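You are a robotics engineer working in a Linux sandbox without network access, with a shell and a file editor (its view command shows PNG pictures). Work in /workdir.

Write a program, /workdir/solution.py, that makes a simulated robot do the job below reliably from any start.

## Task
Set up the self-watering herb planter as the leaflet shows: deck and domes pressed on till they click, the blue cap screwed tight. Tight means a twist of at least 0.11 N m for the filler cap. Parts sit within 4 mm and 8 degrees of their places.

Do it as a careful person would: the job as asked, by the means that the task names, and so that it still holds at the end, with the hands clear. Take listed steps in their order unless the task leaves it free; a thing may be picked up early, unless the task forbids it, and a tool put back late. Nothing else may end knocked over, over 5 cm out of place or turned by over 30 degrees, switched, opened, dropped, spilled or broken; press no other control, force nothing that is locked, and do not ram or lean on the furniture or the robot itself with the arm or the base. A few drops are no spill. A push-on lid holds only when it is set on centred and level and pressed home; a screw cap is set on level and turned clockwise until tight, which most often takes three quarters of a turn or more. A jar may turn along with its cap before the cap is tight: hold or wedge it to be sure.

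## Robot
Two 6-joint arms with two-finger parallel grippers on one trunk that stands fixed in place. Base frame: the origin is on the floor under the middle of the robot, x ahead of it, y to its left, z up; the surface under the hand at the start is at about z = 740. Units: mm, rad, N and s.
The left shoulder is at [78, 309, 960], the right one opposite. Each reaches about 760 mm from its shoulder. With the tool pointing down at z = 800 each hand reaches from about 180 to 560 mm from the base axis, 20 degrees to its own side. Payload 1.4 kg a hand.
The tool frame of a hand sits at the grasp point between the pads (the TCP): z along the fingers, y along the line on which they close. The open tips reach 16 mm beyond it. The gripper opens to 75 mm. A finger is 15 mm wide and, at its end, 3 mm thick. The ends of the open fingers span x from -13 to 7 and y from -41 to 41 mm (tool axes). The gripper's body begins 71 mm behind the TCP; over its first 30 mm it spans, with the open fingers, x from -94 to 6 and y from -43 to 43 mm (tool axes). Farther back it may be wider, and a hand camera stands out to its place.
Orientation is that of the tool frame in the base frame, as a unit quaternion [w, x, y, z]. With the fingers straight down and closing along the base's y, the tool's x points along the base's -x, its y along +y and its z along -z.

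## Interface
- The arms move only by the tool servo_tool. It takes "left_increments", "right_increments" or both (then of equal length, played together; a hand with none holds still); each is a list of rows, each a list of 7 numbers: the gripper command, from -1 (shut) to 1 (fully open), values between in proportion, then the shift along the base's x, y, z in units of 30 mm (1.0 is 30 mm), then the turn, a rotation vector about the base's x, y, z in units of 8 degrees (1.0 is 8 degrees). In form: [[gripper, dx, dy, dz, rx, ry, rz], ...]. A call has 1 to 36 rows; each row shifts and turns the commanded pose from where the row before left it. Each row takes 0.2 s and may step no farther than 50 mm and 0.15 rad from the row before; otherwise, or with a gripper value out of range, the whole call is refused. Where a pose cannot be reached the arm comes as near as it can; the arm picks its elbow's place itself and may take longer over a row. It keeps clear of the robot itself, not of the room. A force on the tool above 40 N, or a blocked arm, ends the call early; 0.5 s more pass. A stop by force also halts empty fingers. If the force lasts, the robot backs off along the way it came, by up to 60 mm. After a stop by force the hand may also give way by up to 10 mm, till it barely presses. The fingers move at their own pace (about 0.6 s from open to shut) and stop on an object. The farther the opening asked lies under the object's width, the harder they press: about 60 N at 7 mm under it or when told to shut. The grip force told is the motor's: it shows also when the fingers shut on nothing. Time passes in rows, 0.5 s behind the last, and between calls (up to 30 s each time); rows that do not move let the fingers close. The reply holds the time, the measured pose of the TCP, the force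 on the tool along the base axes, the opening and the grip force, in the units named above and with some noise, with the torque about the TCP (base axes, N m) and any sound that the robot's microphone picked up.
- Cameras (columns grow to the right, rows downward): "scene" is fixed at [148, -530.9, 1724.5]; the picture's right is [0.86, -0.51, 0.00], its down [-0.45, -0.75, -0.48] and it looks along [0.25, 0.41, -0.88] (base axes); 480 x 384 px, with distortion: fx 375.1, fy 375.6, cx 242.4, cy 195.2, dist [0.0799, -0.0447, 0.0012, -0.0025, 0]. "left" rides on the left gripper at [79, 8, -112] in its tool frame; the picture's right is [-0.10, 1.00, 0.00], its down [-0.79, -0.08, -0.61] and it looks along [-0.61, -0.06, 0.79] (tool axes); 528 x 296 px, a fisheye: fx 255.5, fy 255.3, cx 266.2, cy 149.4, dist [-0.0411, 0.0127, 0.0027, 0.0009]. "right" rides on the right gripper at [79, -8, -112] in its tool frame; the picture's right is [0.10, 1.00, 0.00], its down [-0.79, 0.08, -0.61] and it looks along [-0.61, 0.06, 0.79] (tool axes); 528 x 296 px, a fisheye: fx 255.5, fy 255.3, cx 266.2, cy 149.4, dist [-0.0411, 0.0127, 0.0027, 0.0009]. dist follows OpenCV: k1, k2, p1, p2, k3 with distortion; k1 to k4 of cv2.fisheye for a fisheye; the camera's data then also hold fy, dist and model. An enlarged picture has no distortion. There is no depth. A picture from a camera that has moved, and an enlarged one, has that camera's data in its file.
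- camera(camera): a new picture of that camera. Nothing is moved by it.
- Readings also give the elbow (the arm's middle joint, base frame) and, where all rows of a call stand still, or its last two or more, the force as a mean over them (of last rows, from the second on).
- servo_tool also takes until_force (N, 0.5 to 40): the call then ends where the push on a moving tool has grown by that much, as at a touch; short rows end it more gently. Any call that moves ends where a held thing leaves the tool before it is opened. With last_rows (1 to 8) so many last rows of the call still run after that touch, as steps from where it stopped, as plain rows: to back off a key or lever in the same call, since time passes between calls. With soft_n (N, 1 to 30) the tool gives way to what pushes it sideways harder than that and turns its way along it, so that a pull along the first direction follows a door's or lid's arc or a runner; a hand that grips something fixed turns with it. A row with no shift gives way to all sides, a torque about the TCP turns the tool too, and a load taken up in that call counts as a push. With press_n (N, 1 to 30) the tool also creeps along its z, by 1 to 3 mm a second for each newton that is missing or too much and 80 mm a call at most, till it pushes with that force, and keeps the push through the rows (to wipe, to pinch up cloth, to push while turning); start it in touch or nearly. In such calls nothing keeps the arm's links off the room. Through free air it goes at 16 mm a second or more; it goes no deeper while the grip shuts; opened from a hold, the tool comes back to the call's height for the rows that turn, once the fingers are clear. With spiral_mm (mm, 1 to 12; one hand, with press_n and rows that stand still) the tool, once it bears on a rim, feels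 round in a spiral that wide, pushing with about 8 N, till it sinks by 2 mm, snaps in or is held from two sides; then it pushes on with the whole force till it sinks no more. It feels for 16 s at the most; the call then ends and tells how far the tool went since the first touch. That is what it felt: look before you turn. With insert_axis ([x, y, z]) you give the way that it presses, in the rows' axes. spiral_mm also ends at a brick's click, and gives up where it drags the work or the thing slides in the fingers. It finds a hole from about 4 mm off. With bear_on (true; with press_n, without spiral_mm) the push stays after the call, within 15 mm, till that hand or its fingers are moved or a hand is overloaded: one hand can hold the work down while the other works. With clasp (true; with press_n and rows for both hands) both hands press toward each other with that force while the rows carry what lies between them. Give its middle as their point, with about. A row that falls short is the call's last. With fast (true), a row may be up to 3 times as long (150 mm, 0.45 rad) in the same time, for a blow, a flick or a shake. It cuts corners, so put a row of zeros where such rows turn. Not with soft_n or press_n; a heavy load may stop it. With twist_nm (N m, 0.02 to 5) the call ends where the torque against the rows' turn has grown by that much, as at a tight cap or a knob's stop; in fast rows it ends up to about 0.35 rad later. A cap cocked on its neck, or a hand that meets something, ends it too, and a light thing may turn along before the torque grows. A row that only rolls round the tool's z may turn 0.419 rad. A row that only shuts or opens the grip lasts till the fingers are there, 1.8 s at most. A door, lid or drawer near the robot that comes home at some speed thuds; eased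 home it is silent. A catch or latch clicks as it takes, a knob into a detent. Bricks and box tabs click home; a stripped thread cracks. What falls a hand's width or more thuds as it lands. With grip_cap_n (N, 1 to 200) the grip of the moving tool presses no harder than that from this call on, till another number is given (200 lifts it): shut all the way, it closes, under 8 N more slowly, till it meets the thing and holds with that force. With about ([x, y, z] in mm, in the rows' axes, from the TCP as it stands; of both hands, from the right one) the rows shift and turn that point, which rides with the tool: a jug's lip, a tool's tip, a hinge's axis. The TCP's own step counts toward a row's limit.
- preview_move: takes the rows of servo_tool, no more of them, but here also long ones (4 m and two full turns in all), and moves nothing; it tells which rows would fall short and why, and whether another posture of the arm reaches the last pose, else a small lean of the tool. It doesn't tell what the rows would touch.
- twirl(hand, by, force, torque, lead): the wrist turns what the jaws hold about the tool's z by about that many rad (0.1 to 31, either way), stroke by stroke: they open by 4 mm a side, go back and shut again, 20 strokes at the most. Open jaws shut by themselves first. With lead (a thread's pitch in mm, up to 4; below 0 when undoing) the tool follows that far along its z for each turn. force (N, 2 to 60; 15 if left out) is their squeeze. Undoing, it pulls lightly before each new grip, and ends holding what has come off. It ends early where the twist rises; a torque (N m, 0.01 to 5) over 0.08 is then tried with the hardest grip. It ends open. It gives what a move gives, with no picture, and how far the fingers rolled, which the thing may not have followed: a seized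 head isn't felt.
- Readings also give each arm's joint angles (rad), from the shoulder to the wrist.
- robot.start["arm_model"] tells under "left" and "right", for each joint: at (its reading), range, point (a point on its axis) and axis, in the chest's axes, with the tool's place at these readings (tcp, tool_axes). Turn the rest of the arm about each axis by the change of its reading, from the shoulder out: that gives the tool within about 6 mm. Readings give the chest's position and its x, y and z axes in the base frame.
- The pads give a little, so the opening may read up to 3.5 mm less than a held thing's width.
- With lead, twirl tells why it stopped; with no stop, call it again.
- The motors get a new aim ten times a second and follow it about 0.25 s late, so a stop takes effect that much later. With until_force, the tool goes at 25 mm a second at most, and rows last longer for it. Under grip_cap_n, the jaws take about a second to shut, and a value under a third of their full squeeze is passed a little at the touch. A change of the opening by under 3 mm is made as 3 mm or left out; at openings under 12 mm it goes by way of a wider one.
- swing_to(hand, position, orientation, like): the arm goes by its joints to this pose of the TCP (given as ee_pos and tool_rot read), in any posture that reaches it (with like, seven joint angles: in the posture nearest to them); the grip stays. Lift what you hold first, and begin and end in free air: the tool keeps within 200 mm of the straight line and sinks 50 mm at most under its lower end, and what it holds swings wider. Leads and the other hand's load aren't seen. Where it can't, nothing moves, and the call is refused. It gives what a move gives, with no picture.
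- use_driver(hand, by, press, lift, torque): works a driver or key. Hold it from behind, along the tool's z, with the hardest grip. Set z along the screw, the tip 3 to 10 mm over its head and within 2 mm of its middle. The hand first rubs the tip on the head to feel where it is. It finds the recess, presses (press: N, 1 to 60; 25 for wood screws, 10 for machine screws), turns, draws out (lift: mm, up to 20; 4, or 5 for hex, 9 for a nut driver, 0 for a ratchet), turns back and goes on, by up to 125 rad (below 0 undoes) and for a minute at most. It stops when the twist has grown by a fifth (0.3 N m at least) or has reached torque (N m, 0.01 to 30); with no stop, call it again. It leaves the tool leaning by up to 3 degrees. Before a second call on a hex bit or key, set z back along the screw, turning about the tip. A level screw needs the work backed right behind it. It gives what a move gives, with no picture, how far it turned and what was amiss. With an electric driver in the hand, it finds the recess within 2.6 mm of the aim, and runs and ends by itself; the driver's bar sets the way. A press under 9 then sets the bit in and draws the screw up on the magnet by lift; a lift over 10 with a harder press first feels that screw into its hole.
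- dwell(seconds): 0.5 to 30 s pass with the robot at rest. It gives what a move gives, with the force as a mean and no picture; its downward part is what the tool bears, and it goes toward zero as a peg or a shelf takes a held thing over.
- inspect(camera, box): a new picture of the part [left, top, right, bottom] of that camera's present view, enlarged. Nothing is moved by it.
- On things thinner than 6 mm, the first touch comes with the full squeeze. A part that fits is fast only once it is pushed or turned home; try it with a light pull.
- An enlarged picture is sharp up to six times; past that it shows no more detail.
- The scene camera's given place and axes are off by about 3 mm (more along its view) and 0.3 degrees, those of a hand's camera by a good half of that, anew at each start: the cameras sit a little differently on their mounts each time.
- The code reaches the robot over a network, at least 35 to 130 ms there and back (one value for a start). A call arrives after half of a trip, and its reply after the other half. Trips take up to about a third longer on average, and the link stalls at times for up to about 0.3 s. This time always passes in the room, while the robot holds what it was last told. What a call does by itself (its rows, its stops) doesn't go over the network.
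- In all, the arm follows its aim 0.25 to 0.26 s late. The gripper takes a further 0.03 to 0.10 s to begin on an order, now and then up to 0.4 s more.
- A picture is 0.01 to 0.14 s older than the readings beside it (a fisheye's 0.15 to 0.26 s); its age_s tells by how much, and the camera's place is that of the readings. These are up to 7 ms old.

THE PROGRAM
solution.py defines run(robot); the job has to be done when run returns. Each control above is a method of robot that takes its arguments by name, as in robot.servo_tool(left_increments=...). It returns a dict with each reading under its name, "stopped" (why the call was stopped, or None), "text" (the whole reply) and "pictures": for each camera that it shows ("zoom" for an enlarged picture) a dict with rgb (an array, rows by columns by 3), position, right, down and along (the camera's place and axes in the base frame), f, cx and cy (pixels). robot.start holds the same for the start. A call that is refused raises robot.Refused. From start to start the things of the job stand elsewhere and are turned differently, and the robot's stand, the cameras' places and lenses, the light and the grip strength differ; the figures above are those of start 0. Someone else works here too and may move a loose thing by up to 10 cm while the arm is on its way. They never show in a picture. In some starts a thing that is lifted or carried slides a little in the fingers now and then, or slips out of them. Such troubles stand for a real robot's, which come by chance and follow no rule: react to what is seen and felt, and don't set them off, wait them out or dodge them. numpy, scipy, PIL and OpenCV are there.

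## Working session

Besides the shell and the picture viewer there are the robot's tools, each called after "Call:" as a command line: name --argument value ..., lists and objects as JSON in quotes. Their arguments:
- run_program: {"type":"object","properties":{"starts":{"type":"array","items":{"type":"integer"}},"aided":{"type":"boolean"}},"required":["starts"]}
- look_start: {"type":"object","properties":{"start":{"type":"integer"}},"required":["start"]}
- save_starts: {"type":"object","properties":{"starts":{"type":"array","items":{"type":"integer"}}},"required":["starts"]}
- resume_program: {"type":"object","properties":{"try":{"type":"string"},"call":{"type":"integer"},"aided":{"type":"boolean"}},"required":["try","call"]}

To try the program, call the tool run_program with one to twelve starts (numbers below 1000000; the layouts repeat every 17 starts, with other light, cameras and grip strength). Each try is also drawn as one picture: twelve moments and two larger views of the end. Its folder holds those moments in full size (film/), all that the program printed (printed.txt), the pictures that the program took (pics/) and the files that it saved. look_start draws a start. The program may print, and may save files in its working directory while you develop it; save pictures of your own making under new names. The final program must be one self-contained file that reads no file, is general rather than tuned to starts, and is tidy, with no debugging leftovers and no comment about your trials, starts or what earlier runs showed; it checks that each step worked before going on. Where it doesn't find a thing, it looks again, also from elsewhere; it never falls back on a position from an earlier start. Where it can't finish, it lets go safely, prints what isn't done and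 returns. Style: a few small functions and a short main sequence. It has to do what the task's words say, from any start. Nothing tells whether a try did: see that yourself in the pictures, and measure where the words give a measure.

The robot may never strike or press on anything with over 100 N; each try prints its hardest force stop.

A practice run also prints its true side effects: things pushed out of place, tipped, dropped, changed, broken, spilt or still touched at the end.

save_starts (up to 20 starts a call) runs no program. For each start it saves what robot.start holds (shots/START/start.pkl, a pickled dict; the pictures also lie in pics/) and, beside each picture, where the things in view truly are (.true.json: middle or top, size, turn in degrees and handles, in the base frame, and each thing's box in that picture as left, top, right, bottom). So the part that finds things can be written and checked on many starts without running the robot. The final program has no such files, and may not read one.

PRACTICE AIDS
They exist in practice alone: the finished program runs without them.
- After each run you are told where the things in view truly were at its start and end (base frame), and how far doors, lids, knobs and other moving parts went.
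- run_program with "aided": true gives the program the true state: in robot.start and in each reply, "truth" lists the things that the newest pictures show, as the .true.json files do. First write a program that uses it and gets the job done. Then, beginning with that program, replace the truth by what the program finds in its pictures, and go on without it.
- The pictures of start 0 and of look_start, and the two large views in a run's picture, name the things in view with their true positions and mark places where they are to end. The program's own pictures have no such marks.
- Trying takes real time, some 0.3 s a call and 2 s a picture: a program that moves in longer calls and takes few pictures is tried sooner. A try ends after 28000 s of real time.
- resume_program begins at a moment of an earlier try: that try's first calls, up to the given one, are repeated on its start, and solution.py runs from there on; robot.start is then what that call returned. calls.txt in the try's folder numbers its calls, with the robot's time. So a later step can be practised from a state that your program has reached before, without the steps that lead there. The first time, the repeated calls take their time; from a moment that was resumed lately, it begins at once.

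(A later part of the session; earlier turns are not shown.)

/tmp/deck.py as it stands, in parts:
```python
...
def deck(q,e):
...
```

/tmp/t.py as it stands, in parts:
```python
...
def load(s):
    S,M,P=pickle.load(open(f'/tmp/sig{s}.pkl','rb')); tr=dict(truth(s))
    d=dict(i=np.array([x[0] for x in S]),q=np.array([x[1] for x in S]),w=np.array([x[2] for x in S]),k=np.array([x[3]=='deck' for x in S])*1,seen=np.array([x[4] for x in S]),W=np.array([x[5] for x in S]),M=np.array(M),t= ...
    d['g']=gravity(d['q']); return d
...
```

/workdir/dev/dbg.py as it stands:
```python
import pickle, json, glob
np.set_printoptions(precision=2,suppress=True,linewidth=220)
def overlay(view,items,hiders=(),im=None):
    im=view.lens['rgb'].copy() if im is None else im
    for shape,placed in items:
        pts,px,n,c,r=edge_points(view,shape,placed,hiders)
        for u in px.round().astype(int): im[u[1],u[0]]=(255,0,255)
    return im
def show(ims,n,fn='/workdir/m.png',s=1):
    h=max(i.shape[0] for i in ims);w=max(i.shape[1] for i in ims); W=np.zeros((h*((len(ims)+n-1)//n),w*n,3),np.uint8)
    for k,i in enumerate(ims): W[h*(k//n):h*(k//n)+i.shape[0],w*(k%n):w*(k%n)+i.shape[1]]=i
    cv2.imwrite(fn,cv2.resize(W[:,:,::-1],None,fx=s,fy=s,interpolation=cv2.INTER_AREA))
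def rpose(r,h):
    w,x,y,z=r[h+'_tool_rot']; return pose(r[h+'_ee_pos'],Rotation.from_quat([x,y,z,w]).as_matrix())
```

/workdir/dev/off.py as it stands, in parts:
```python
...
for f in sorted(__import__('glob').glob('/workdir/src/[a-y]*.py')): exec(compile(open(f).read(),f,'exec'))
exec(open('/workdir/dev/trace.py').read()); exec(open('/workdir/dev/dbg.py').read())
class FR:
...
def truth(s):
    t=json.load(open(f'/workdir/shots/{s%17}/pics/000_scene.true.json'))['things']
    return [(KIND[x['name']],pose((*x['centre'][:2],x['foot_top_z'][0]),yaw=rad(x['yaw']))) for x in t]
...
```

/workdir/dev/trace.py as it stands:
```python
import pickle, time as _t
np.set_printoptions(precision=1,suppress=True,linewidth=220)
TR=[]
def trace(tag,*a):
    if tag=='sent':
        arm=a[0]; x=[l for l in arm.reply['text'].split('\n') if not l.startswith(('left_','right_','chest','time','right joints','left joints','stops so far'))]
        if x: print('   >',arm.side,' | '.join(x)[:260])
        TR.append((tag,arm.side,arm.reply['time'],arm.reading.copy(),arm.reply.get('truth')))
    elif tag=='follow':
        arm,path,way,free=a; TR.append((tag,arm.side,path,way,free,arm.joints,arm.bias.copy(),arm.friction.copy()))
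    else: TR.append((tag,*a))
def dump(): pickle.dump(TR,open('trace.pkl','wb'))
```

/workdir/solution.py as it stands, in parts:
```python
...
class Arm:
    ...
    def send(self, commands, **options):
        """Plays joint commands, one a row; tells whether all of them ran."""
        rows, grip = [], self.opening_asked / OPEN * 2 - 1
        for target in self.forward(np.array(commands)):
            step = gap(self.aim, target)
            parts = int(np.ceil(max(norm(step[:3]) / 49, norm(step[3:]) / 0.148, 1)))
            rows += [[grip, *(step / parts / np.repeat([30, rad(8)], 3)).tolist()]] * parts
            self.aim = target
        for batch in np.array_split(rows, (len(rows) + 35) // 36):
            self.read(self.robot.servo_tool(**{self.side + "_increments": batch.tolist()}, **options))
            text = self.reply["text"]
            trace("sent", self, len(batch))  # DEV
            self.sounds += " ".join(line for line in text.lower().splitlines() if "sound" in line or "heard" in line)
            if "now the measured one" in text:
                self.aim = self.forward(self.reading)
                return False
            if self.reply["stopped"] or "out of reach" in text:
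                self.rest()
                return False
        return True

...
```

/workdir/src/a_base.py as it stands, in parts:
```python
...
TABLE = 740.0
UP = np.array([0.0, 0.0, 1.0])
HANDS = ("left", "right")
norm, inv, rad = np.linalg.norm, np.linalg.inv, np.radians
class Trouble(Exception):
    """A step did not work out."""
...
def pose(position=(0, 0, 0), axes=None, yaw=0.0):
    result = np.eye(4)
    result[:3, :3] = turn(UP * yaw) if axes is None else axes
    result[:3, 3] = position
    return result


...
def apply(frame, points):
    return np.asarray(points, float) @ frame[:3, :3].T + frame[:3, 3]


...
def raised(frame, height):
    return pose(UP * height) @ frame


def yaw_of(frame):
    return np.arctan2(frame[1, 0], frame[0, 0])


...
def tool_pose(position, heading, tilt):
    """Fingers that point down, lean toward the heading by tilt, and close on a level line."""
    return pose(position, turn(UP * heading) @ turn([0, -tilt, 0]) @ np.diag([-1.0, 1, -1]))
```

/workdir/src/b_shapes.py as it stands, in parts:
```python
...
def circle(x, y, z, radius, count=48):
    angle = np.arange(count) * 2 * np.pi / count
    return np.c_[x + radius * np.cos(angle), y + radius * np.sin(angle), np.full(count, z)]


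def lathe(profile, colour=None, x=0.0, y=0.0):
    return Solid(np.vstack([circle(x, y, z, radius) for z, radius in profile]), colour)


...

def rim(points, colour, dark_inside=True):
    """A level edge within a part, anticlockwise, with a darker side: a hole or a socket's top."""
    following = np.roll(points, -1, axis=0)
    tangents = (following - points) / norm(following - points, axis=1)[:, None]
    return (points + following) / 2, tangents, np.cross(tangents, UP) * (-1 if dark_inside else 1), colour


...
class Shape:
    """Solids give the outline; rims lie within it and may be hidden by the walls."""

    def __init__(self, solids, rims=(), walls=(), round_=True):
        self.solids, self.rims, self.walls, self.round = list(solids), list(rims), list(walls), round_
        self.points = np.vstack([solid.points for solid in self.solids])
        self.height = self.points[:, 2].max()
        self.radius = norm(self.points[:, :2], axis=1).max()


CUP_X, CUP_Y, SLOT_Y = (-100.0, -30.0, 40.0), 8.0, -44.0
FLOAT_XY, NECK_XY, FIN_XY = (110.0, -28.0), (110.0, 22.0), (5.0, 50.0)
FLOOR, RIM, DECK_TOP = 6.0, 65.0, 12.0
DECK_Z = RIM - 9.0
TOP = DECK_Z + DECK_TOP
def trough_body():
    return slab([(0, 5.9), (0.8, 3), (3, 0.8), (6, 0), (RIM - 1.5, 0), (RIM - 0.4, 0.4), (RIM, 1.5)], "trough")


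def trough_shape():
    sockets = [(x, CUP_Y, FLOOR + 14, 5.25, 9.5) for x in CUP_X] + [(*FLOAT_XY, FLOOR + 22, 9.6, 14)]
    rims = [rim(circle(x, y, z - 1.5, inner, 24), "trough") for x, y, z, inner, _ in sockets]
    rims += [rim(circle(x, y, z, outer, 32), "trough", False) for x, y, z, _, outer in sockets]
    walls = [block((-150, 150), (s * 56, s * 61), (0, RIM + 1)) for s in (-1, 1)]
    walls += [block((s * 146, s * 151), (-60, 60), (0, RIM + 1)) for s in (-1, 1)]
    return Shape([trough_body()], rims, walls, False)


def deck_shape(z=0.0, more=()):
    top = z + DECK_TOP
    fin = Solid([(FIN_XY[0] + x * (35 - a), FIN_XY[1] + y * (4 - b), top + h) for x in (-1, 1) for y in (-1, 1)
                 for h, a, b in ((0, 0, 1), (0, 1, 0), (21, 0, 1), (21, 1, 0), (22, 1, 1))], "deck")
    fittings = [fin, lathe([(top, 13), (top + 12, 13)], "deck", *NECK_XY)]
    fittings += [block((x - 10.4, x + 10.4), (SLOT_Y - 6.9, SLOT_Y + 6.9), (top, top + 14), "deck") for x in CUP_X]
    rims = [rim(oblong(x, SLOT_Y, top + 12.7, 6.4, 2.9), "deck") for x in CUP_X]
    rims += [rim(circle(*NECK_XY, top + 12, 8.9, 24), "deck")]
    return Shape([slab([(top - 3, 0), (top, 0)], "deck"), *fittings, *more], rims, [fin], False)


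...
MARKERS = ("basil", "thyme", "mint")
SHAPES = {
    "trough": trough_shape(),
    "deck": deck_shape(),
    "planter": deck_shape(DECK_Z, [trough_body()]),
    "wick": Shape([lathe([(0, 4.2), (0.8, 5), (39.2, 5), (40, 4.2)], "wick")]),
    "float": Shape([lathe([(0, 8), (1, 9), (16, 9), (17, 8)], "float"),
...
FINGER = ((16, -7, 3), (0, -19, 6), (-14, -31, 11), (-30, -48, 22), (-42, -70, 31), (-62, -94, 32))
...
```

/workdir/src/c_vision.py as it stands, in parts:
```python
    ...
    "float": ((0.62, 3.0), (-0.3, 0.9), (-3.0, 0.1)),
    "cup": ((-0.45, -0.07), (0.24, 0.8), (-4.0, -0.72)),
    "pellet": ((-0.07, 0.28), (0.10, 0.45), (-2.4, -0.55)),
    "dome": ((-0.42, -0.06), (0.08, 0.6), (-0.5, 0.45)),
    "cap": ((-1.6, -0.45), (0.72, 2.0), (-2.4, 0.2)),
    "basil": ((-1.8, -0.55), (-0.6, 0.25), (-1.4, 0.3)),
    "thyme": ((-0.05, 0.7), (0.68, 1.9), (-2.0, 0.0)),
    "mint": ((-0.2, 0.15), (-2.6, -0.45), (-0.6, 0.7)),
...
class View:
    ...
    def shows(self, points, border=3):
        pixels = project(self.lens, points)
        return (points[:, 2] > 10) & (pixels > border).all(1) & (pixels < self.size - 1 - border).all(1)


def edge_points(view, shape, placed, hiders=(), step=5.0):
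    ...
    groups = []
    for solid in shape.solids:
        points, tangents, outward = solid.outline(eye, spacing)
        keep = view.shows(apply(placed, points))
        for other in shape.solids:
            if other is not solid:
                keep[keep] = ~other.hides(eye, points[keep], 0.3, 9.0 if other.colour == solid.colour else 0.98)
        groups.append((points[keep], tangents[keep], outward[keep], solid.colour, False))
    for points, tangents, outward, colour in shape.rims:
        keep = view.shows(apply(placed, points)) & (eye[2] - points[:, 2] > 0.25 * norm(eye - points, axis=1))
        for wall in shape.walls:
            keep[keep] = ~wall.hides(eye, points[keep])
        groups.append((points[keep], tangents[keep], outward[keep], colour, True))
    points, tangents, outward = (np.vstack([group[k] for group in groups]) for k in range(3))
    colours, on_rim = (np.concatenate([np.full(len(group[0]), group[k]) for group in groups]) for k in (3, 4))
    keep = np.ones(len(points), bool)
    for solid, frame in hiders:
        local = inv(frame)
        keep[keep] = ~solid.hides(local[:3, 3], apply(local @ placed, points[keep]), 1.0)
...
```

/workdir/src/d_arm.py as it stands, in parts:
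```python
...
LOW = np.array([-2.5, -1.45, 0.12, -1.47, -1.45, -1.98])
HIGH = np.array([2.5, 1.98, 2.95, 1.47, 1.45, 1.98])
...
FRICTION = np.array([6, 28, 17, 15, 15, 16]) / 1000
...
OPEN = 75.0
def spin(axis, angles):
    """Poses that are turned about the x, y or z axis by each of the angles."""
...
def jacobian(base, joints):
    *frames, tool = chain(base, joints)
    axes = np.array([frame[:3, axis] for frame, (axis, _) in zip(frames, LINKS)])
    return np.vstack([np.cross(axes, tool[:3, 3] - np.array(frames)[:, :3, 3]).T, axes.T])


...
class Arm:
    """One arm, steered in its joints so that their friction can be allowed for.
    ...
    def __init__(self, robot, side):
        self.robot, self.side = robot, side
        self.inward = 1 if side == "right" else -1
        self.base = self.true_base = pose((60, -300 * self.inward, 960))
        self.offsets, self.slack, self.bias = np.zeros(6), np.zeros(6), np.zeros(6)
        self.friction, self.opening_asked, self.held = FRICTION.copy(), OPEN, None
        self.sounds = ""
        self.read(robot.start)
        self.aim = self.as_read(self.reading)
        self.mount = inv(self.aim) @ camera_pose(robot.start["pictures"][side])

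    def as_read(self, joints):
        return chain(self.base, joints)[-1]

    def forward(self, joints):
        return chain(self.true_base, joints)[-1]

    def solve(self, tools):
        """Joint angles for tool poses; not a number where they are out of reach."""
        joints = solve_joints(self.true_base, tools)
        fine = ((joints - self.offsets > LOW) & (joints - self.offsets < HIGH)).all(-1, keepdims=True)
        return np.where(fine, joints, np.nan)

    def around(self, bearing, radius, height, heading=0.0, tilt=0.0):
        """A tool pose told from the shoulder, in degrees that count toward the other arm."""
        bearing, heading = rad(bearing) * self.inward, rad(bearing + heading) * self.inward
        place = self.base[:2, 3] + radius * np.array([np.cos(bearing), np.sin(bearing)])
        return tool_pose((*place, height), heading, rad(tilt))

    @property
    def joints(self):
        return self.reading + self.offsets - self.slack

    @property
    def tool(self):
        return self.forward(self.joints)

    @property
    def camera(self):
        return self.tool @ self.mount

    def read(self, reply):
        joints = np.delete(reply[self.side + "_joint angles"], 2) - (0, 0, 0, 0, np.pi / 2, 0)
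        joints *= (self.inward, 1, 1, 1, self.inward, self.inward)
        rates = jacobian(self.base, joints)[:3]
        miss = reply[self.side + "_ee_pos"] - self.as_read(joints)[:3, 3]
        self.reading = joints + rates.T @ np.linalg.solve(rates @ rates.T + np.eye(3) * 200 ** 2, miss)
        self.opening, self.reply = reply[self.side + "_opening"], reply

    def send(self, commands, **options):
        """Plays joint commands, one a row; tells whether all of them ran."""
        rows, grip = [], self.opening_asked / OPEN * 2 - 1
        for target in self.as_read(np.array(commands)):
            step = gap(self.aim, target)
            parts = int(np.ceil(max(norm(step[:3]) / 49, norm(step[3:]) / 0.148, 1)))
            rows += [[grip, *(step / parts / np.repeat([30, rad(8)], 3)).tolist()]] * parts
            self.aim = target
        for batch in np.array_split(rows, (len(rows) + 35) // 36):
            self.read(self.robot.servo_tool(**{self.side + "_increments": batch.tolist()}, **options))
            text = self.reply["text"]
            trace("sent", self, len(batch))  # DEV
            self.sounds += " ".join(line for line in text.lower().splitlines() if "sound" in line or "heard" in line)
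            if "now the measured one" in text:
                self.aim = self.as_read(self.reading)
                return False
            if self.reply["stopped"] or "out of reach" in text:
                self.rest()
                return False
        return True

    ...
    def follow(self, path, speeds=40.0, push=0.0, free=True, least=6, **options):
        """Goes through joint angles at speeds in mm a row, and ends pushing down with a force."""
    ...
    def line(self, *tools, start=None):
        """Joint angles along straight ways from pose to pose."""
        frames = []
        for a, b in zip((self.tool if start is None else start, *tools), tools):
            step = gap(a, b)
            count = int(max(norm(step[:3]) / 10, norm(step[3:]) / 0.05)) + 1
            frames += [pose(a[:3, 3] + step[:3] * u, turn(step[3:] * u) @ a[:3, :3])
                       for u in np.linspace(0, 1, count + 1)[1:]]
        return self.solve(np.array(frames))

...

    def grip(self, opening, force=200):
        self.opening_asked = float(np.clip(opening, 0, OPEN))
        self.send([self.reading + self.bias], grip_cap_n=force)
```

View /workdir/m.png

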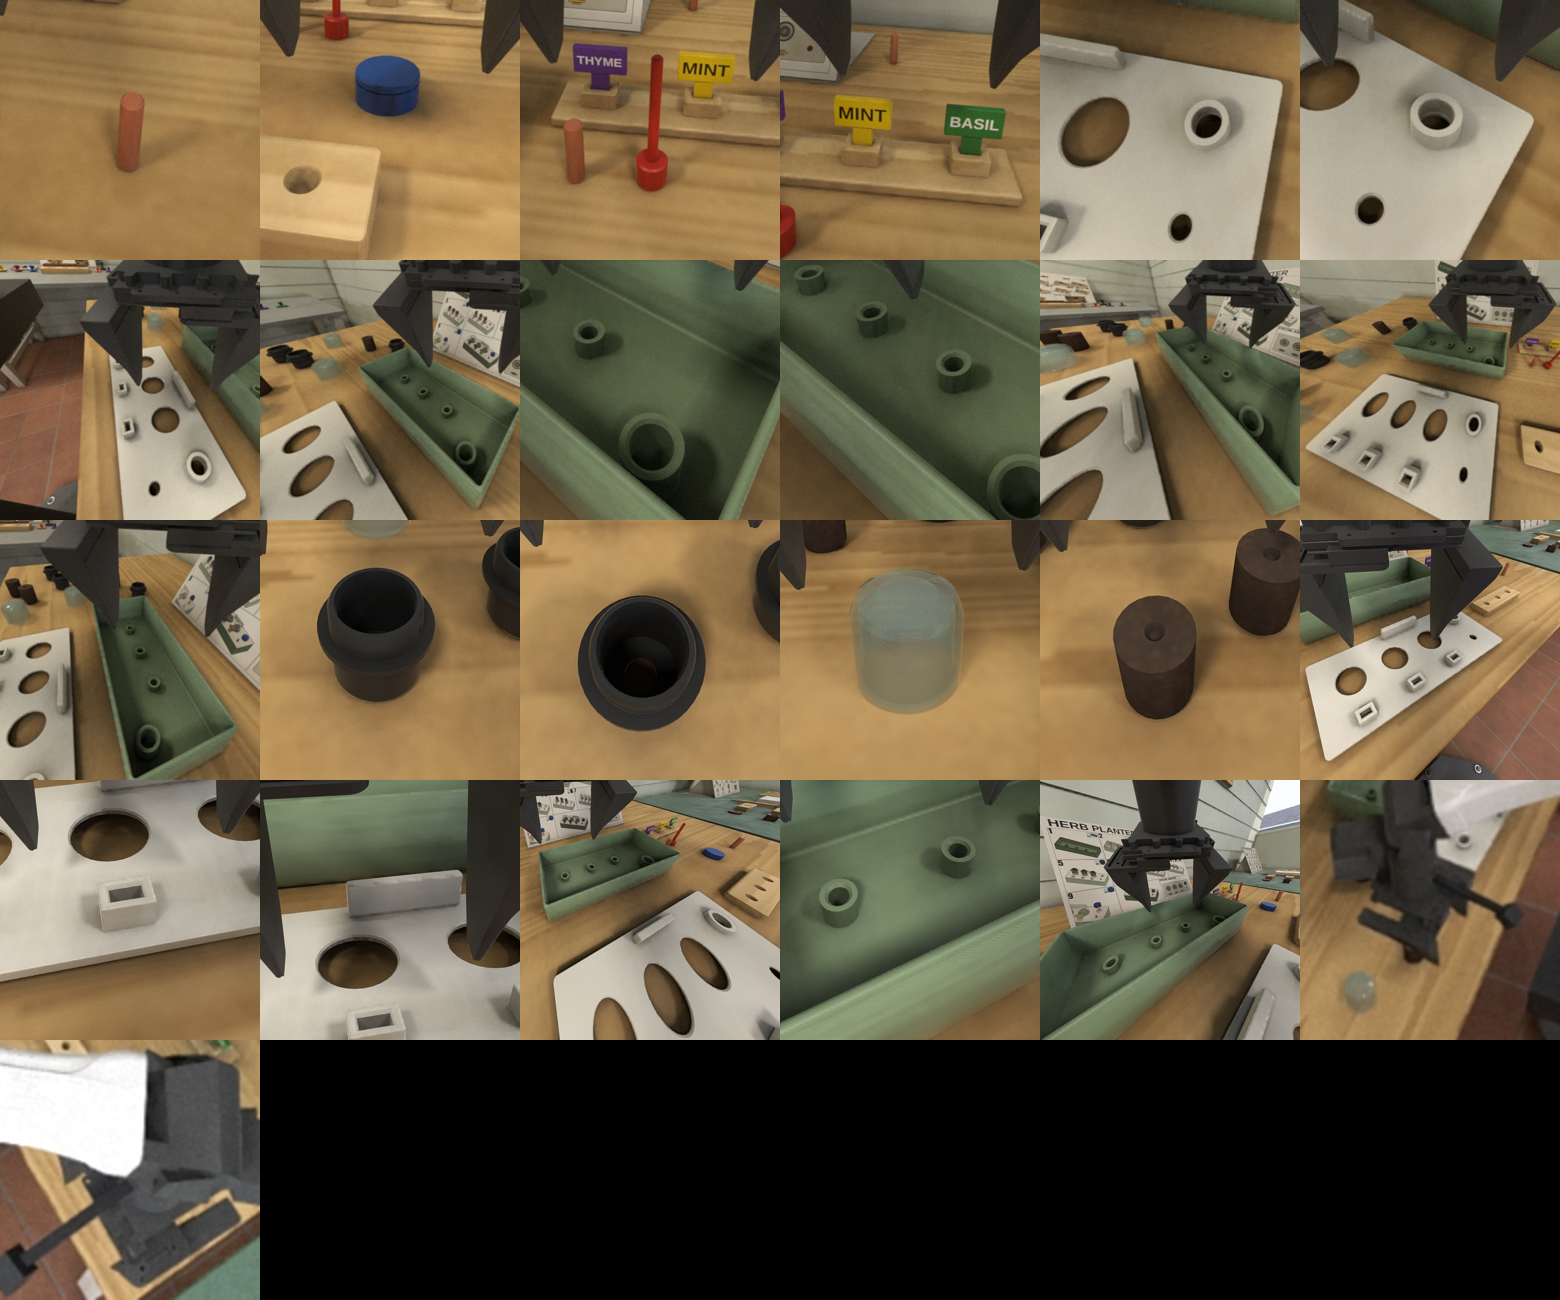

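```bash
cd /workdir; python - <<'E'
s=open('src/c_vision.py').read()
s=s.replace('"cup": ((-0.45, -0.07)','"cup": ((-0.5, -0.09)').replace('"pellet": ((-0.07, 0.28)','"pellet": ((-0.11, 0.28)')
s=s.replace('"basil": ((-1.8, -0.55), (-0.6, 0.25), (-1.4, 0.3))','"basil": ((-1.8, -0.36), (-0.6, 0.16), (-1.2, 0.4))')
s=s.replace('"thyme": ((-0.05, 0.7), (0.68, 1.9), (-2.0, 0.0))','"thyme": ((-0.08, 0.7), (0.58, 1.9), (-2.0, 0.1))')
s=s.replace('''    for points, tangents, outward, colour in shape.rims:
        keep = view.shows(apply(placed, points)) & (eye[2] - points[:, 2] > 0.25 * norm(eye - points, axis=1))
''','''    for points, tangents, outward, colour, half in shape.rims:
        keep = view.shows(apply(placed, points)) & (eye[2] - points[:, 2] > 0.25 * norm(eye - points, axis=1))
        keep &= half * ((points - eye) * outward).sum(1) >= 0
''')
s=s.rstrip()+"\n"
open('src/c_vision.py','w').write(s)
s=open('src/b_shapes.py').read()
s=s.replace('''def rim(points, colour, dark_inside=True):
    """A level edge within a part, anticlockwise, with a darker side: a hole or a socket's top."""''','''def rim(points, colour, dark_inside=True, half=0):
    """A level edge within a part, anticlockwise, with a darker side: a hole or a socket's top.

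    Of a hole, half picks what is near the eye (1) or far from it (-1)."""''')
s=s.replace("(-1 if dark_inside else 1), colour\n","(-1 if dark_inside else 1), colour, half\n")
s=s.replace('''    rims += [rim(circle(*NECK_XY, top + 12, 8.9, 24), "deck")]
''','''    rims += [rim(circle(*NECK_XY, top + 12, 8.9, 24), "deck")]
    rims += [rim(circle(x, CUP_Y, top - 1.5 + 1.3 * half, 20.5, 40), "deck", half=half) for x in CUP_X for half in (1, -1)]
''')
s=s.replace('''    """Solids give the outline; rims lie within it and may be hidden by the walls."""

    def __init__(self, solids, rims=(), walls=(), round_=True):
        self.solids, self.rims, self.walls, self.round = list(solids), list(rims), list(walls), round_
''','''    """Solids give the outline; rims lie within it and may be hidden by the walls; covers hide other things."""

    def __init__(self, solids, rims=(), walls=(), covers=None, round_=True):
        self.solids, self.rims, self.walls, self.round = list(solids), list(rims), list(walls), round_
        self.covers = covers or self.solids
''')
s=s.replace("    return Shape([trough_body()], rims, walls, False)","""    covers = walls + [lathe([(0, outer), (z, outer)], None, x, y) for x, y, z, _, outer in sockets]
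    return Shape([trough_body()], rims, walls, covers, round_=False)""").replace("rims, [fin], False)","rims, [fin], round_=False)")
open('src/b_shapes.py','w').write(s)
s=open('src/d_arm.py').read()
s=s.replace('''self.friction, self.opening_asked, self.held = FRICTION.copy(), OPEN, None
        self.sounds = ""''','''self.friction, self.opening_asked, self.sounds = FRICTION.copy(), OPEN, ""''')
s=s.replace("self.mount = inv(self.aim)","self.mount = self.seen_mount = inv(self.aim)")
s=s.replace('''    @property
    def tool(self):
        return self.forward(self.joints)
''','''    @property
    def place(self):
        return self.forward(self.joints)
''').replace("self.tool @ self.mount","self.place @ self.mount").replace("(self.tool if start","(self.place if start")
s=s.replace('''        for target in self.forward(np.array(commands)):''','XX')
s=s.replace('''        for target in self.as_read(np.array(commands)):
''','''        for target in self.as_read(np.array(commands)) if len(commands) else [self.aim]:
''')
s=s[:s.index("    def grip(")]+'''    def trim(self, shift, axes):
        """Moves the fingertips a little by the wrist alone, which has the least friction; axes tell what counts."""
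        rates = axes @ jacobian(self.true_base, self.joints)[:3, 3:5]
        return self.follow([self.joints + np.r_[0, 0, 0, np.linalg.solve(rates, axes @ shift), 0]], least=3, free=False)

    def relax(self):
        self.send([self.reading + self.bias])

    def grip(self, opening, force=200):
        self.opening_asked = float(np.clip(opening, 0, OPEN))
        self.send([], grip_cap_n=force)
'''
open('src/d_arm.py','w').write(s)
E
cat > src/g_plan.py <<'E'


# ---------------------------------------------------------------- keeping clear

class Thing:
    """Something at a pose on another thing, in a hand (on an arm) or in the room (on nothing)."""

    def __init__(self, kind, local, on=None, mouth=0.0):
        self.kind, self.local, self.on, self.mouth = kind, local, on, mouth
        self.fitted = False

    @property
    def place(self):
        return self.local if self.on is None else self.on.place @ self.local

    @place.setter
    def place(self, frame):
        self.local = frame if self.on is None else inv(self.on.place) @ frame

    def hand_to(self, other):
        frame, self.on = self.place, other
        self.place = frame


def post(top, radius, x=0.0, y=0.0):
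    return x, y, top, 0, 0, radius, 0


def crate(top, a, b, x=0.0, y=0.0, slope=0.0):
    return x, y, top, a, b, 0, slope


# Each thing as upright blocks that the hand has to keep off.
BLOCKS = {
    "room": [crate(0, 2000, 2000), crate(110, 180, 600), crate(600, 225, 110)],
    "leaflet": [crate(140, 212, 72, 0, 72, 1.88)],
    "rack": [crate(RACK_Z, 45, 22), crate(RACK_Z + 14, 11, 8)],
    "trough": [crate(RIM, 150, 1.5, 0, 58.5), crate(RIM, 150, 1.5, 0, -58.5), crate(RIM, 1.5, 60, 148.5),
               crate(RIM, 1.5, 60, -148.5), crate(FLOOR, 150, 60), post(28, 14, *FLOAT_XY),
               *(post(20, 9.5, x, CUP_Y) for x in CUP_X)],
    "deck": [crate(DECK_TOP, 150, 60), crate(34, 35, 4, *FIN_XY), post(24, 13, *NECK_XY),
             *(crate(26, 10.4, 6.9, x, SLOT_Y) for x in CUP_X)],
    "wick": [post(40, 5)], "float": [post(17, 9), post(82, 3)], "cup": [post(31, 25), post(43, 20)],
    "pellet": [post(47, 16)], "dome": [post(45, 24)], "cap": [post(15, 16)],
    **{name: [crate(44, 18, 2.5)] for name in MARKERS},
}


def blocks_of(things):
    return np.array([(*apply(thing.place, block[:3]), yaw_of(thing.place), *block[3:])
                     for thing in things for block in BLOCKS[thing.kind]], np.float32)


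def clearances(points, blocks):
    """Distances from points to each block."""
    x, y, z, yaw, a, b, radius, slope = blocks.T
    dx, dy, dz = (points[..., k, None].astype(np.float32) - middle for k, middle in enumerate((x, y, z)))
    along, across = dx * np.cos(yaw) + dy * np.sin(yaw), dy * np.cos(yaw) - dx * np.sin(yaw)
    side = np.sqrt(np.maximum(np.abs(along) - a, 0) ** 2 + np.maximum(np.abs(across) - b, 0) ** 2) - radius
    above = (dz - slope * np.clip(across, -b, b)) / np.hypot(1, slope)
    return np.sqrt(np.maximum(side, 0) ** 2 + np.maximum(above, 0) ** 2)


def hand_balls(opening):
    """The hand as balls (x, y, z, radius) in the tool's axes."""
    balls = [(84, 0, -118, 20), (55, 0, -128, 8), (25, 0, -135, 8)] + [(-44, 0, z, 40) for z in (-140, -190, -240)]
    balls += [(x, y, z, 6) for x in np.linspace(-88, 0, 6) for y in np.linspace(-44, 44, 6) for z in (-68, -100)
              if z > -70 or abs(y) > 40 or x in (0, -88)]
    heights, backs, thicknesses = np.array(FINGER[::-1]).T
    for z in np.linspace(16, -62, 11):
        back, thick = np.interp(z, heights, backs), np.interp(z, heights, thicknesses)
        section = [(x, thick) for x in np.linspace(back, 6.5, int(2.8 - back / 11))] + [(back, 0), (6.5, 0)]
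        balls += [(x, side * (opening / 2 + y), z, 0) for x, y in section for side in (1, -1)]
    balls = np.array(balls, float)
    balls[:, 3] += 0.03 * norm(balls[:, :3] - (0, 0, 16), axis=1)
    return balls


def part_balls(kind, local=np.eye(4)):
    points = SHAPES[kind].points[::len(SHAPES[kind].points) // 40 + 1]
    if kind == "deck":
        points = np.array([(x, y, 0) for x in np.linspace(-150, 150, 21) for y in np.linspace(-60, 60, 9)])
    return np.c_[apply(local, points), np.zeros(len(points))]


def room_for(frames, balls, blocks):
    """For each pose of a set of balls their least distance to each block that is near."""
    points = balls[:, :3] @ np.swapaxes(frames[..., :3, :3], -1, -2) + frames[..., None, :3, 3]
    reach = norm(balls[:, :3], axis=1).max() + 40
    near = clearances(frames[..., :3, 3].reshape(-1, 3), blocks).min(0) < reach
    return (clearances(points, blocks[near | (np.arange(len(blocks)) == 0)]) - balls[:, 3, None].astype(np.float32)).min(-2)


def way_to(arm, goal, balls, blocks):
    """Joint angles, and speeds for them, of a way to a pose that stays well clear of all blocks."""
    def legs(tool):
        rise = max(TABLE + 135 - apply(tool, balls[:, :3])[:, 2].min(), 0)
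        outward = (tool[:3, 3] - arm.base[:3, 3]) * (1, 1, 0)
        shifts = [UP * height + outward / norm(outward) * reach for height in (0, rise / 2, rise, rise + 50)
                  for reach in (0, -40, 40, -80, -130, 90)]
        found = [(norm(shift), arm.line(pose(shift) @ tool, start=tool)) for shift in shifts]
        return [(length, leg) for length, leg in found if np.isfinite(leg).all() and leg[-1, 2] > min(leg[0, 2], 0.9) - 0.01]

    start, last = arm.joints, arm.solve(goal)
    if np.isnan(last).any():
        raise Trouble(f"the {arm.side} arm does not reach")
    outs, ins = legs(arm.place) or [(0, start[None])], legs(goal)
    best = (-np.inf,)
    for _, out, back in sorted(((a + b, out, back) for a, out in outs for b, back in ins), key=lambda way: way[0])[:250]:
        middle = np.linspace(out[-1], back[-1], int(np.abs(out[-1] - back[-1]).max() / 0.07) + 2)
        path = np.vstack([start, out[1::2], middle, back[-2::-2], last])
        tools = arm.forward(path)
        room = room_for(tools, balls, blocks).min(-1)
        gone = np.r_[0, np.cumsum(norm(np.diff(tools[:, :3, 3], axis=0), axis=1))]
        wanted = np.minimum(np.minimum(room[0] + 0.2 * gone, room[-1] + 0.2 * (gone[-1] - gone)), 28)
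        spare = min((room - 0.85 * wanted).min(), 0)
        best = max(best, (spare, path, np.clip(room * 1.2, 14, 40)), key=lambda way: way[0])
        if spare == 0:
            break
    trace("way", best[0])  # DEV
    return best[1], best[2]


# ---------------------------------------------------------------- choosing grasps

LIFT = 75.0
TILTS = rad(np.array([-45, -30, -15, 0, 10, 20, 28, 35, 42, 48, 54, 58]))
# Where the fingers may take a part: x, y, height of their tips, heading, and the part's width there.
HANDLES = {
    "wick": [(0, 0, 21, 0, 10)], "float": [(0, 0, 56, 0, 6)], "cup": [(0, 0, 33, 0, 40)],
    "pellet": [(0, 0, 31, 0, 32)], "dome": [(0, 0, 16, 0, 48)], "cap": [(0, 0, 3.5, 0, 32)],
    "deck": [(CUP_X[1], SLOT_Y, 15, 90, 20.8), (*FIN_XY, 16, -90, 70), (*FIN_XY, 16, 0, 8), (*FIN_XY, 16, 180, 8)],
    **{name: [(0, 0, 26, 90, 36), (0, 0, 26, -90, 36), (0, 0, 28, 0, 5), (0, 0, 28, 180, 5)] for name in MARKERS},
}


class Grasp:
    """The pose of an arm's tool in the axes of the part that it takes."""

    def __init__(self, arm, handle, tilt):
        x, y, height, heading, self.width = handle
        self.arm, self.tilt, slant = arm, tilt, np.sin(tilt)
        tips = tool_pose((x, y, height + (6.75 - 5 * abs(slant)) * abs(slant)), rad(heading), tilt)
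        self.hold = tips @ pose((0.5 - 5 * slant, 0, -16))


def backed(tools, share=1.0):
    """Where the hand waits and looks before it goes to a grasp."""
    return raised(tools @ pose((0, 0, -45 * share)), 20 * share)


def strain(arm, tools, opening, blocks, taking):
    """What speaks against working at each of the poses: too little reach, a slant, things in the way."""
    stages = np.array([tools, raised(tools, LIFT)] + [backed(tools, share) for share in (0.5, 1) if taking])
    joints = arm.solve(stages)
    limits = np.minimum(joints - LOW, HIGH - joints).min(0)
    bend = joints[..., 2].min(0) - 0.24
    cost = (1 + tools[:, 2, 2]) * 1.5 + 2 * np.maximum(1.05 - bend, 0) ** 2 + 0.2 * joints[0, :, 4] ** 2
    cost += 15 * (np.maximum(0.22 - limits, 0) ** 2).sum(1) + 0.03 * joints[0, :, 5] ** 2
    fine = (bend > 0.3) & (limits > 0.04).all(1)
    if fine.any():
        room = room_for(np.delete(stages, 1, 0)[:, fine], hand_balls(opening), blocks).min(0)
        cost[fine] += (np.maximum(1 - room / 14, 0) ** 2).sum(1) + 4 * np.maximum(2.5 - room, 0).sum(1)
    return np.where(fine, cost, np.inf)


def spins(kind):
    """The turns about its own axis that make no difference to a part."""
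    return spin(2, rad(np.arange(0, 360, 15 if SHAPES[kind].round else 360)))


def best_turns(grasps, spot, blocks, taking):
    """For each grasp the least strain at a spot, and the turn of the part that has it."""
    turns = spins(spot.kind)
    costs = np.array([strain(grasp.arm, spot.place @ turns @ grasp.hold, min(grasp.width + (20 if taking else 8), OPEN),
                             blocks, taking) for grasp in grasps])
    return costs.min(1), turns[costs.argmin(1)]


def next_move(arms, thing, goal, rests, blocks):
    """The first of the cheapest series of moves that brings a thing to its goal, by way of rests if need be.

    Gives the grasp and the spot to go to; both the thing's and the spot's axes are turned to suit the grasp."""
    grasps = [Grasp(arm, handle, tilt) for arm in arms for handle in HANDLES[thing.kind] for tilt in TILTS]
    spots = [thing, goal]
    options = [best_turns(grasps, spot, blocks, spot is thing) for spot in spots]
    if (options[0][0] + options[1][0]).min() > options[0][0].min() + options[1][0].min() + 1.2:
        spots += rests
        options += [best_turns(grasps, spot, blocks, True) for spot in rests]
    costs = np.array([option[0] for option in options])
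    moves = (costs[:, None] + costs).min(2) + 1.0
    to_go = np.where(np.arange(len(spots)) == 1, 0, np.inf)
    for _ in range(3):
        to_go[2:] = np.minimum(to_go, (moves + to_go).min(1))[2:]
    k = (moves[0] + to_go).argmin()
    trace("plan", thing.kind, moves[0, k] + to_go[k], k)  # DEV
    if moves[0, k] + to_go[k] > 30:
        raise Trouble(f"no way to bring the {thing.kind} to its place")
    chosen = (costs[0] + costs[k]).argmin()
    for n in (0, k):
        spots[n].local = spots[n].local @ options[n][1][chosen]
    return grasps[chosen], spots[k]
E
python - <<'E'
s=open('/workdir/dev/trace.py').read()
s=s.replace("    else: TR.append((tag,*a))","    else: TR.append((tag,*a))\n    if tag=='say': print(*[np.round(x,2) if isinstance(x,(float,np.floating)) else x for x in a])")
open('/workdir/dev/trace.py','w').write(s)
E
cat > /tmp/pl.py <<'E'
exec(open('/workdir/dev/off.py').read())
import time
arms=[Arm(FR,h) for h in HANDS]
for s in map(int,sys.argv[1:]):
    t0=time.time(); T=[Thing(k,p) for k,p in truth(s)]; d={t.kind:t for t in T}; tr,deck=d['trough'],d['deck']
    T+=[Thing('room',pose((0,0,TABLE)))]+[Thing('rack',raised(d[m].place,-8)) for m in MARKERS if m in d]
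    home=deck.place; o=f'{s}:'
    steps=[('wick',(x,8,6)) for x in CUP_X]+[('float',(*FLOAT_XY,6)),('deck',(0,0,DECK_Z))]+[('cup',(x,8,40)) for x in CUP_X]+[('pellet',(x,8,51)) for x in CUP_X]+[('dome',(x,8,71)) for x in CUP_X]+[(m,(x,SLOT_Y,TOP)) for m,x in zip(MARKERS,CUP_X)]
    for k,p in steps:
        c=[t for t in T if t.kind==k and not t.fitted]
        if not c: continue
        th=c[0]; goal=Thing(k,pose(p),tr); B=blocks_of([t for t in T if t is not th]); o+=f' {k[:2]}'
        if k=='deck': rests=[Thing(k,pose((x,y,0))@home@pose(yaw=rad(a+e))) for x in(0,25) for y in(0,40) for a in(-24,-12,0,12,24) for e in(0,180)]
        elif k in MARKERS: rests=[]
        elif deck.fitted: rests=[Thing(k,home@pose((x,y,0))) for x in(-120,-60,0,60,120) for y in(-30,30)]
        else: rests=[Thing(k,pose((x,y,12)),deck) for x,y in((-65,-22),(5,-22),(75,-15),(78,30),(-65,38),(-133,30),(-133,-25))]
        if k=='deck': rests=[r for r in rests if room_for(raised(r.place,.1)[None],part_balls(k),B[B[:,2]>741]).min()>8]
        try:
            for n in range(4):
                g,sp=next_move(arms,th,goal,rests,B)
                if n==0: o+=f'{TR[-1][2]:.1f}'
                o+=f'{g.arm.side[0].upper()}{np.degrees(g.tilt):.0f}'+(f'w{g.width:.0f}' if len(HANDLES[k])>1 else '')
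                th.on,th.local=sp.on,sp.local
                if sp is goal: break
        except Trouble: o+=f'FAIL{th.place[:2,3]}'
        th.on,th.local,th.fitted=tr,goal.local,True
    print(o,round(time.time()-t0))
E
export OMP_NUM_THREADS=1; python /tmp/pl.py 9 10 11 12 13 14 15 16 >/tmp/o1 & python /tmp/pl.py 0 1 2 3 4 5 6 7 8; wait; cat /tmp/o1
```

```text
0: wi2.7R0L28 wi2.4R42 wi2.2R35 fl1.4R28 de2.5L0w8L20w21 cu2.0L28 cu2.1L35 cu2.1L35 pe13.5L28 pe14.1L35 pe14.0L28 do1.8L35 baFAIL[ 543. -365.] th2.6R42w5 mi1.9R35w36 3
1: wi2.7R10L20 wi2.1R35 wiFAIL[ 766. -260.] fl1.2R20 de3.1L0w8L10w21 cu2.0L28 cu1.9L28 cu2.1L35 pe12.6L20 pe13.4L28 pe14.0L28 do1.6L28 ba2.9R58w36 th2.0R42w36 mi1.5R28w36 4
2: wi2.2R35 wi2.8R20L20 wi2.4L42 fl1.5L28 de1.5L-15w8 cu2.1L35 cu2.5L42 cu1.8L20 pe13.6L28 pe13.6L28 pe14.5L48L20 do1.8L35 baFAIL[ 567. -225.] thFAIL[552. -86.] miFAIL[ 559. -155.] 4
3: wi1.5R20 wi2.0R28 wi1.9L28 fl2.3L48 de3.7L-15w21L-15w8 cu2.3L42 cu2.0L28 cu2.1L35 pe13.5L0R20 pe16.4L58 pe12.7L20 do2.0L42 ba3.1R-30w5 thFAIL[ 555. -213.] miFAIL[ 564. -282.] 5
4: wi2.5R10 wi1.7R28 wi1.6L28 fl1.8L42 de1.8L-15w8 cu2.5L35 cu2.0L28 cu1.9L20 pe13.5L0R20 pe13.5L28 pe14.8L48L20 do1.9L35 ba2.8R-30w5 thFAIL[ 506. -170.] miFAIL[ 504. -240.] 4
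5: wi4.1R48L35 wi2.3L42 wi1.9R35 fl1.3R20 deFAIL[347. -21.] cu2.2L35 cu2.3L42 cu2.6L48 pe14.2L35 pe14.6L35 pe15.1L42 do1.9L35 ba3.2R58w36 th3.2R42w36 mi1.6R35w36 4
6: wi2.7R0L20 wi1.7L28 wi2.0R35 fl1.4R28 de2.5L0w8L20w21 cu2.3L35 cu2.1L28 cu2.2L35 pe13.0L20 pe13.6L28 pe14.2L35 do1.7L28 baFAIL[ 570. -311.] th2.5R54w36 mi1.9R42w36 4
7: wi3.0R0L28 wi2.2R35 wi1.7R28 fl1.2R20 de4.3R10w8R48w8 cu2.1L35 cu2.2L35 cu2.3L42 pe13.8L28 pe14.2L28 pe14.5L35 do1.8L35 baFAIL[ 686. -375.] th2.5R48w36 mi2.0R42w36 4
8: wi2.0R35 wi1.8R28 wi2.8R48 fl1.2R20 deFAIL[344. -21.] cu2.0L28 cu2.2L35 cu2.7L42 pe13.2L20 pe14.2L35 pe14.3L0R20 do2.1L42 ba1.7R35w36 th1.4R28w36 mi1.3R20w36 4
9: wi2.0R35 wi1.7R28 wi1.6R20 fl1.1R0 de18.7L10w8R54w8 cu1.9L28 cu3.9L58 cu2.5L42 pe14.4L35 pe14.8L35 pe13.8L0R20 do2.8L48 ba1.9R35w36 th1.4R28w36 mi1.2R20w36 5
10: wi2.5R0L20 wi2.2R42 wi1.8R35 fl1.2R20 de4.8L0w8L10w21 cu1.7L20 cu1.9L28 cu2.1L35 peFAIL[627.  10.] peFAIL[623. 105.] pe13.6L28 do1.8L35 ba2.9R58w36 th2.5R48w5 mi1.6R35w36 4
11: wi2.5R0L20 wi1.8L20 wi3.8R35 fl1.2R20 de17.7R54w8 cu3.1L58 cu1.9L28 cu2.1L35 pe12.5L20 pe12.8L20 pe13.6L28 do1.5L20 ba3.0R58w36 th2.1R42w36 mi1.6R35w36 2
12: wi2.7R20L0 wi2.1L42 wi1.9R28 fl1.2R20 de5.0L-15w21L48w8 cu1.7L20 cu2.1L35 cu1.9L28 pe11.5L0 pe12.4L20 pe13.0L20 do1.4L20 ba3.3R58w36 th10.9R42w36 mi1.7R35w36 3
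13: wi3.1R42 wi2.0R35 wi2.3R35 fl1.2R20 de2.6L-15w21L10w21 cu1.7L20 cu1.9L28 cu2.1L35 pe12.4L20 pe15.2L54L20 pe13.7L28 do1.5L20 ba2.7R54w36 th2.1R35w36 mi1.5R28w36 3
14: wi2.5R35 wi1.8R28 wi2.1R28 fl1.2R20 deFAIL[373. -43.] cu2.1L35 cu2.4L42 cu3.0L48 pe13.6L28 pe14.7L35 pe14.5L0R28 do1.8L35 ba1.6R35w36 th1.4R28w36 mi1.3R20w36 4
15: wi1.8R28 wi2.1R42 wi1.5R20 fl1.1R10 de3.2R48w8 cu1.9L28 cu2.2L35 cu2.7L42 pe13.3L20 peFAIL[615. -41.] pe13.5L10R20 do1.7L28 ba1.6R35w36 th1.3R20w36 mi1.2R20w36 3
16: wi2.8R42 wi1.9R35 wi1.8R35 fl1.2R20 deFAIL[361. -15.] cu1.9L28 cu2.1L35 cu2.5L42 pe13.4L28 pe14.1L28 pe16.4L58 do1.7L28 ba2.2R48w36 th1.6R35w36 mi1.4R28w36 4
```

```bash
cd /workdir; cut -c1-150 runs/011_start0/printed.txt | head -30; cat dev/p10.py | head -45 | cut -c1-220; python - <<'E'
import json
for s in range(17):
    t=json.load(open(f'shots/{s}/pics/000_scene.true.json'))['things']
    print(s,[(x['name'][:2]+x['name'][8:10],int(x['centre'][0]),int(x['centre'][1]),int(x['yaw'])) for x in t if 'marker' in x['name'] or 'planter' in x['name']])
E
```

```text
-40 0 0 165 [ 186.4 -406.1] [-69.8  18.4 260.6  35.2  -0.    0. ]  row 2 (row 2: the arm would meet the robot's body; short by 8.0 mm and 0.0 rad; n
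-40 0 90 195 [ 209.4 -425.3] [ -47.7   15.6  264.2   34.3   -0.  -134.9]  row 2 (row 2: the arm would meet the robot's body; short by 14.0 mm and 0.0 
-40 0 -90 210 [ 220.9 -435. ] [-90.4  20.  258.3  35.8  -0.  136.5]  row 2 (row 2: the arm would meet the robot's body; short by 25.0 mm and 0.0 rad; 
-40 25 0 285 [ 278.3 -483.2] [-69.8  24.3 255.1  -8.9   0.    0. ]  row 2 (row 2: the arm would meet the robot's body; short by 23.0 mm and 0.0 rad; 
-40 -30 0 300 [ 289.8 -492.8] [-69.8 103.7 135.4 127.4  -0.    0. ]  row 1, 2 (row 1: joint 4 at its end (1 is at the shoulder); short by 56.0 mm and 
0 0 0 135 [ 195. -300.] [  0.    8.9 272.5  32.7  -0.    0. ]  row 2 (row 2: the arm would meet the robot's body; short by 12.0 mm and 0.0 rad; 
0 0 90 165 [ 225. -300.] [  26.     6.1  275.7   32.3   -0.  -131.1]  row 2 (row 2: the arm would meet the robot's body; short by 4.0 mm and 0.0 rad; 
0 0 -90 165 [ 225. -300.] [-26.    6.1 275.7  32.3  -0.  131.1]  row 2 (row 2: the arm would meet the robot's body; short by 4.0 mm and 0.0 rad; n
0 25 0 240 [ 300. -300.] [  0.   10.7 273.3 -13.5  -0.    0. ]  row 2 (row 2: the arm would meet the robot's body; short by 16.0 mm and 0.0 rad; 
0 -30 0 300 [ 360. -300.] [  0.  103.7 135.4 127.4  -0.    0. ]  row 1, 2 (row 1: joint 4 at its end (1 is at the shoulder); short by 84.0 mm and 
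30 0 0 150 [ 189.9 -225. ] [ 52.4  13.7 266.6  33.8  -0.   -0. ]  row 2 (row 2: the arm would meet the robot's body; short by 16.0 mm and 0.0 rad; 
30 0 90 225 [ 254.9 -187.5] [  71.6   24.4  252.3   37.6   -0.  -137.8]  row 2 (row 2: the arm would meet the robot's body; short by 17.0 mm and 0.0 r
30 0 -90 180 [ 215.9 -210. ] [ 28.4  11.  270.   33.2  -0.  133.2]  row 2 (row 2: the arm would meet the robot's body; short by 8.0 mm and 0.0 rad; n
30 25 0 255 [ 280.8 -172.5] [ 52.4  15.5 267.3 -12.3   0.    0. ]  row 2 (row 2: the arm would meet the robot's body; short by 20.0 mm and 0.0 rad; 
30 -30 0 300 [ 319.8 -150. ] [ 52.4 103.7 135.4 127.4   0.   -0. ]  row 1, 2 (row 1: joint 4 at its end (1 is at the shoulder); short by 87.0 mm and 
60 0 0 300 [210.  -40.2] [104.7  56.1 200.6  57.4  -0.    0. ]  row 2 (row 2: the arm would meet the robot's body; short by 51.0 mm and 0.0 rad; 
60 0 90 300 [210.  -40.2] [ 119.2   44.9  220.    49.2   -0.  -142.5]  row 1, 2 (row 1: joint 6 at its end (1 is at the shoulder); short by 252.0 mm a
60 0 -90 270 [195.  -66.2] [ 88.6  36.8 233.4  44.   -0.  141. ]  row 2 (row 2: the arm would meet the robot's body; short by 22.0 mm and 0.0 rad; 
60 25 0 300 [210.  -40.2] [104.7  28.5 248.9  -6.8   0.   -0. ]  row 2 (row 2: the arm would meet the robot's body; short by 66.0 mm and 0.0 rad; 
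60 -30 0 300 [210.  -40.2] [104.7 103.7 135.4 127.4   0.    0. ]  row 1, 2 (row 1: joint 4 at its end (1 is at the shoulder); short by 78.0 mm and 
def run(robot):
    rng=np.random.default_rng(int(robot.start['left_ee_pos'][1]*10))
    p=P(robot,'right'); pos=lambda q:p.fk(q)[:3,3]
    try:
        for tilt in (42,33):
            q0=solve_joints(p.base,tool_pose((520,0,860),rad(33),rad(tilt))); print('bend',q0[2]-.24)
            p.go(q0,tag='far')
            for i in range(5):
                d=np.array([1,1,-1,1,1,1])*np.array([20,50,50,40,30,30])/1000
                p.go(q0-d+rng.normal(0,.004,6),rest=0,relax=0,tag='pre'); f=FRICTION*np.sign(d)+SAG; s=p.q
                p.play([s+f*.5,s+f]+[s+(q0-s)*u+f for u in(.2,.45,.68,.85,.95,1,1)]+[q0+SAG],('smooth',q0))
                for k in range(2):
                    q=p.q.copy(); d=np.r_[0,0,0,rng.choice([-10,-5,5,10],2),0]/1000; f=FRICTION*np.sign(d)+SAG
                    p.play([q+f*.7,q+d/2+f,q+d+f,q+d+f,q+d+SAG],('trim',q+d))
                q=p.q.copy(); d=np.r_[0,15,0,0,0,0]/1000; f=FRICTION*np.sign(d)+SAG
                p.play([q+f*.7,q+f,q+d/2+f,q+d+f,q+d+f,q+d+SAG],('j2',q+d))
        p.g=-1
        p.go(solve_joints(p.base,tool_pose((400,-200,900),0,rad(30))),tag='far')
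        p.go(solve_joints(p.base,tool_pose((340,-300,800),0,rad(30))),tag='far')
        qa=solve_joints(p.base,tool_pose((340,-300,730),0,rad(30)))
        def say(t):
            r=p.r; print(t,pos(p.q),'cmd-q',(p.c-p.q)*1000,'F',np.array(r.get('right_mean force',r['right_ft_force'])),r['right_moment'],r['stopped'])
        p.go(qa,n=12,rest=0,relax=0,tag='down',until_force=8); say('touch'); print(p.r['text'].split('\n')[0],p.r['text'].split('\n')[-1])
        p.play([p.c]*3,'still'); say('still')
        p.play([p.c]*3,'still'); say('still')
        qt=p.q.copy(); J=jacobian(p.base,qt)[:3]/1000; print('J',J[2]*1000)
        qu=solve_joints(p.base,raised(p.fk(qt),15)); p.swing(qu); say('up')
        p.go(qt,n=4,tag='down'); say('back')
        for F in (5,10,20,30,10,0):
            c=qt+SAG+J.T@[0,0,-F]/STIFFNESS; p.play(list(np.linspace(p.c,c,4)[1:])+[c]*3,('ff',F)); say('ff%d'%F)
        for dz in (5,10,20,0):
            c=solve_joints(p.base,raised(p.fk(qt),-dz)); p.play(list(np.linspace(p.c,c,4)[1:])+[c]*3,('dz',dz)); say('dz%d'%dz)
        p.swing(qu); p.go(qt,n=4,tag='down'); say('back')
        p.play([p.c]*8,'press',press_n=15,insert_axis=[0,0,-1]); say('press'); 
        p.play([p.c]*3,'still'); say('still')
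        p.swing(qu); p.go(qt,n=4,tag='down'); say('back')
        p.play([p.c]*4,'spiral',press_n=10,insert_axis=[0,0,-1],spiral_mm=5); say('spiral'); print([x for x in p.r['text'].split('\n') if not x.startswith(('left','right_','chest'))])
        p.play([p.c]*3,'still'); say('still')
        p.swing(qu)
    finally:
        pickle.dump(p.log,open('log.pkl','wb'))
0 [('pltr', 543, 39, -106), ('bark', 543, -365, -90), ('thrk', 544, -225, -90), ('mike', 543, -295, -90), ('plde', 348, 63, -92)]
1 [('pltr', 530, 33, -93), ('bark', 580, -336, -89), ('thrk', 577, -196, -89), ('mike', 579, -266, -89), ('plde', 358, 45, -93)]
2 [('pltr', 548, 124, 87), ('bark', 567, -225, -84), ('thrk', 552, -86, -84), ('mike', 559, -155, -84), ('plde', 352, 128, -94)]
3 [('pltr', 521, 26, 86), ('bark', 574, -352, -82), ('thrk', 555, -213, -82), ('mike', 564, -282, -82), ('plde', 362, 52, -89)]
4 [('pltr', 520, 35, 85), ('bark', 502, -310, -92), ('thrk', 506, -170, -92), ('mike', 504, -240, -92), ('plde', 285, 42, -90)]
5 [('pltr', 572, -6, -98), ('bark', 575, -353, -94), ('thrk', 585, -214, -94), ('mike', 580, -284, -94), ('plde', 347, -21, -96)]
6 [('pltr', 554, 61, -93), ('bark', 570, -311, -71), ('thrk', 525, -179, -71), ('mike', 547, -245, -71), ('plde', 352, 47, -90)]
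7 [('pltr', 548, 6, -105), ('bark', 686, -375, -84), ('thrk', 670, -236, -84), ('mike', 678, -306, -84), ('plde', 361, -31, -89)]
8 [('pltr', 536, -45, -83), ('bark', 526, -464, -91), ('thrk', 529, -324, -91), ('mike', 527, -394, -91), ('plde', 344, -21, -86)]
9 [('pltr', 524, -48, -90), ('bark', 524, -463, -97), ('thrk', 541, -324, -97), ('mike', 532, -393, -97), ('plde', 353, 1, -76)]
10 [('pltr', 524, 52, -90), ('bark', 524, -299, -90), ('thrk', 523, -159, -90), ('mike', 523, -229, -90), ('plde', 370, 72, 86)]
11 [('pltr', 515, 41, -94), ('bark', 624, -306, -91), ('thrk', 626, -166, -91), ('mike', 625, -236, -91), ('plde', 349, 66, -93)]
12 [('pltr', 506, 76, -90), ('bark', 631, -219, -84), ('thrk', 617, -80, -84), ('mike', 624, -150, -84), ('plde', 351, 36, -90)]
13 [('pltr', 515, 38, -91), ('bark', 541, -319, -107), ('thrk', 582, -185, -107), ('mike', 562, -252, -107), ('plde', 355, 64, -99)]
14 [('pltr', 549, -69, -81), ('bark', 522, -450, -87), ('thrk', 514, -310, -87), ('mike', 518, -380, -87), ('plde', 373, -43, -93)]
15 [('pltr', 510, -74, -90), ('bark', 573, -419, -73), ('thrk', 533, -285, -73), ('mike', 553, -352, -73), ('plde', 342, 6, -93)]
16 [('pltr', 540, -21, -90), ('bark', 528, -398, -94), ('thrk', 538, -258, -94), ('mike', 533, -328, -94), ('plde', 361, -15, -91)]
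```

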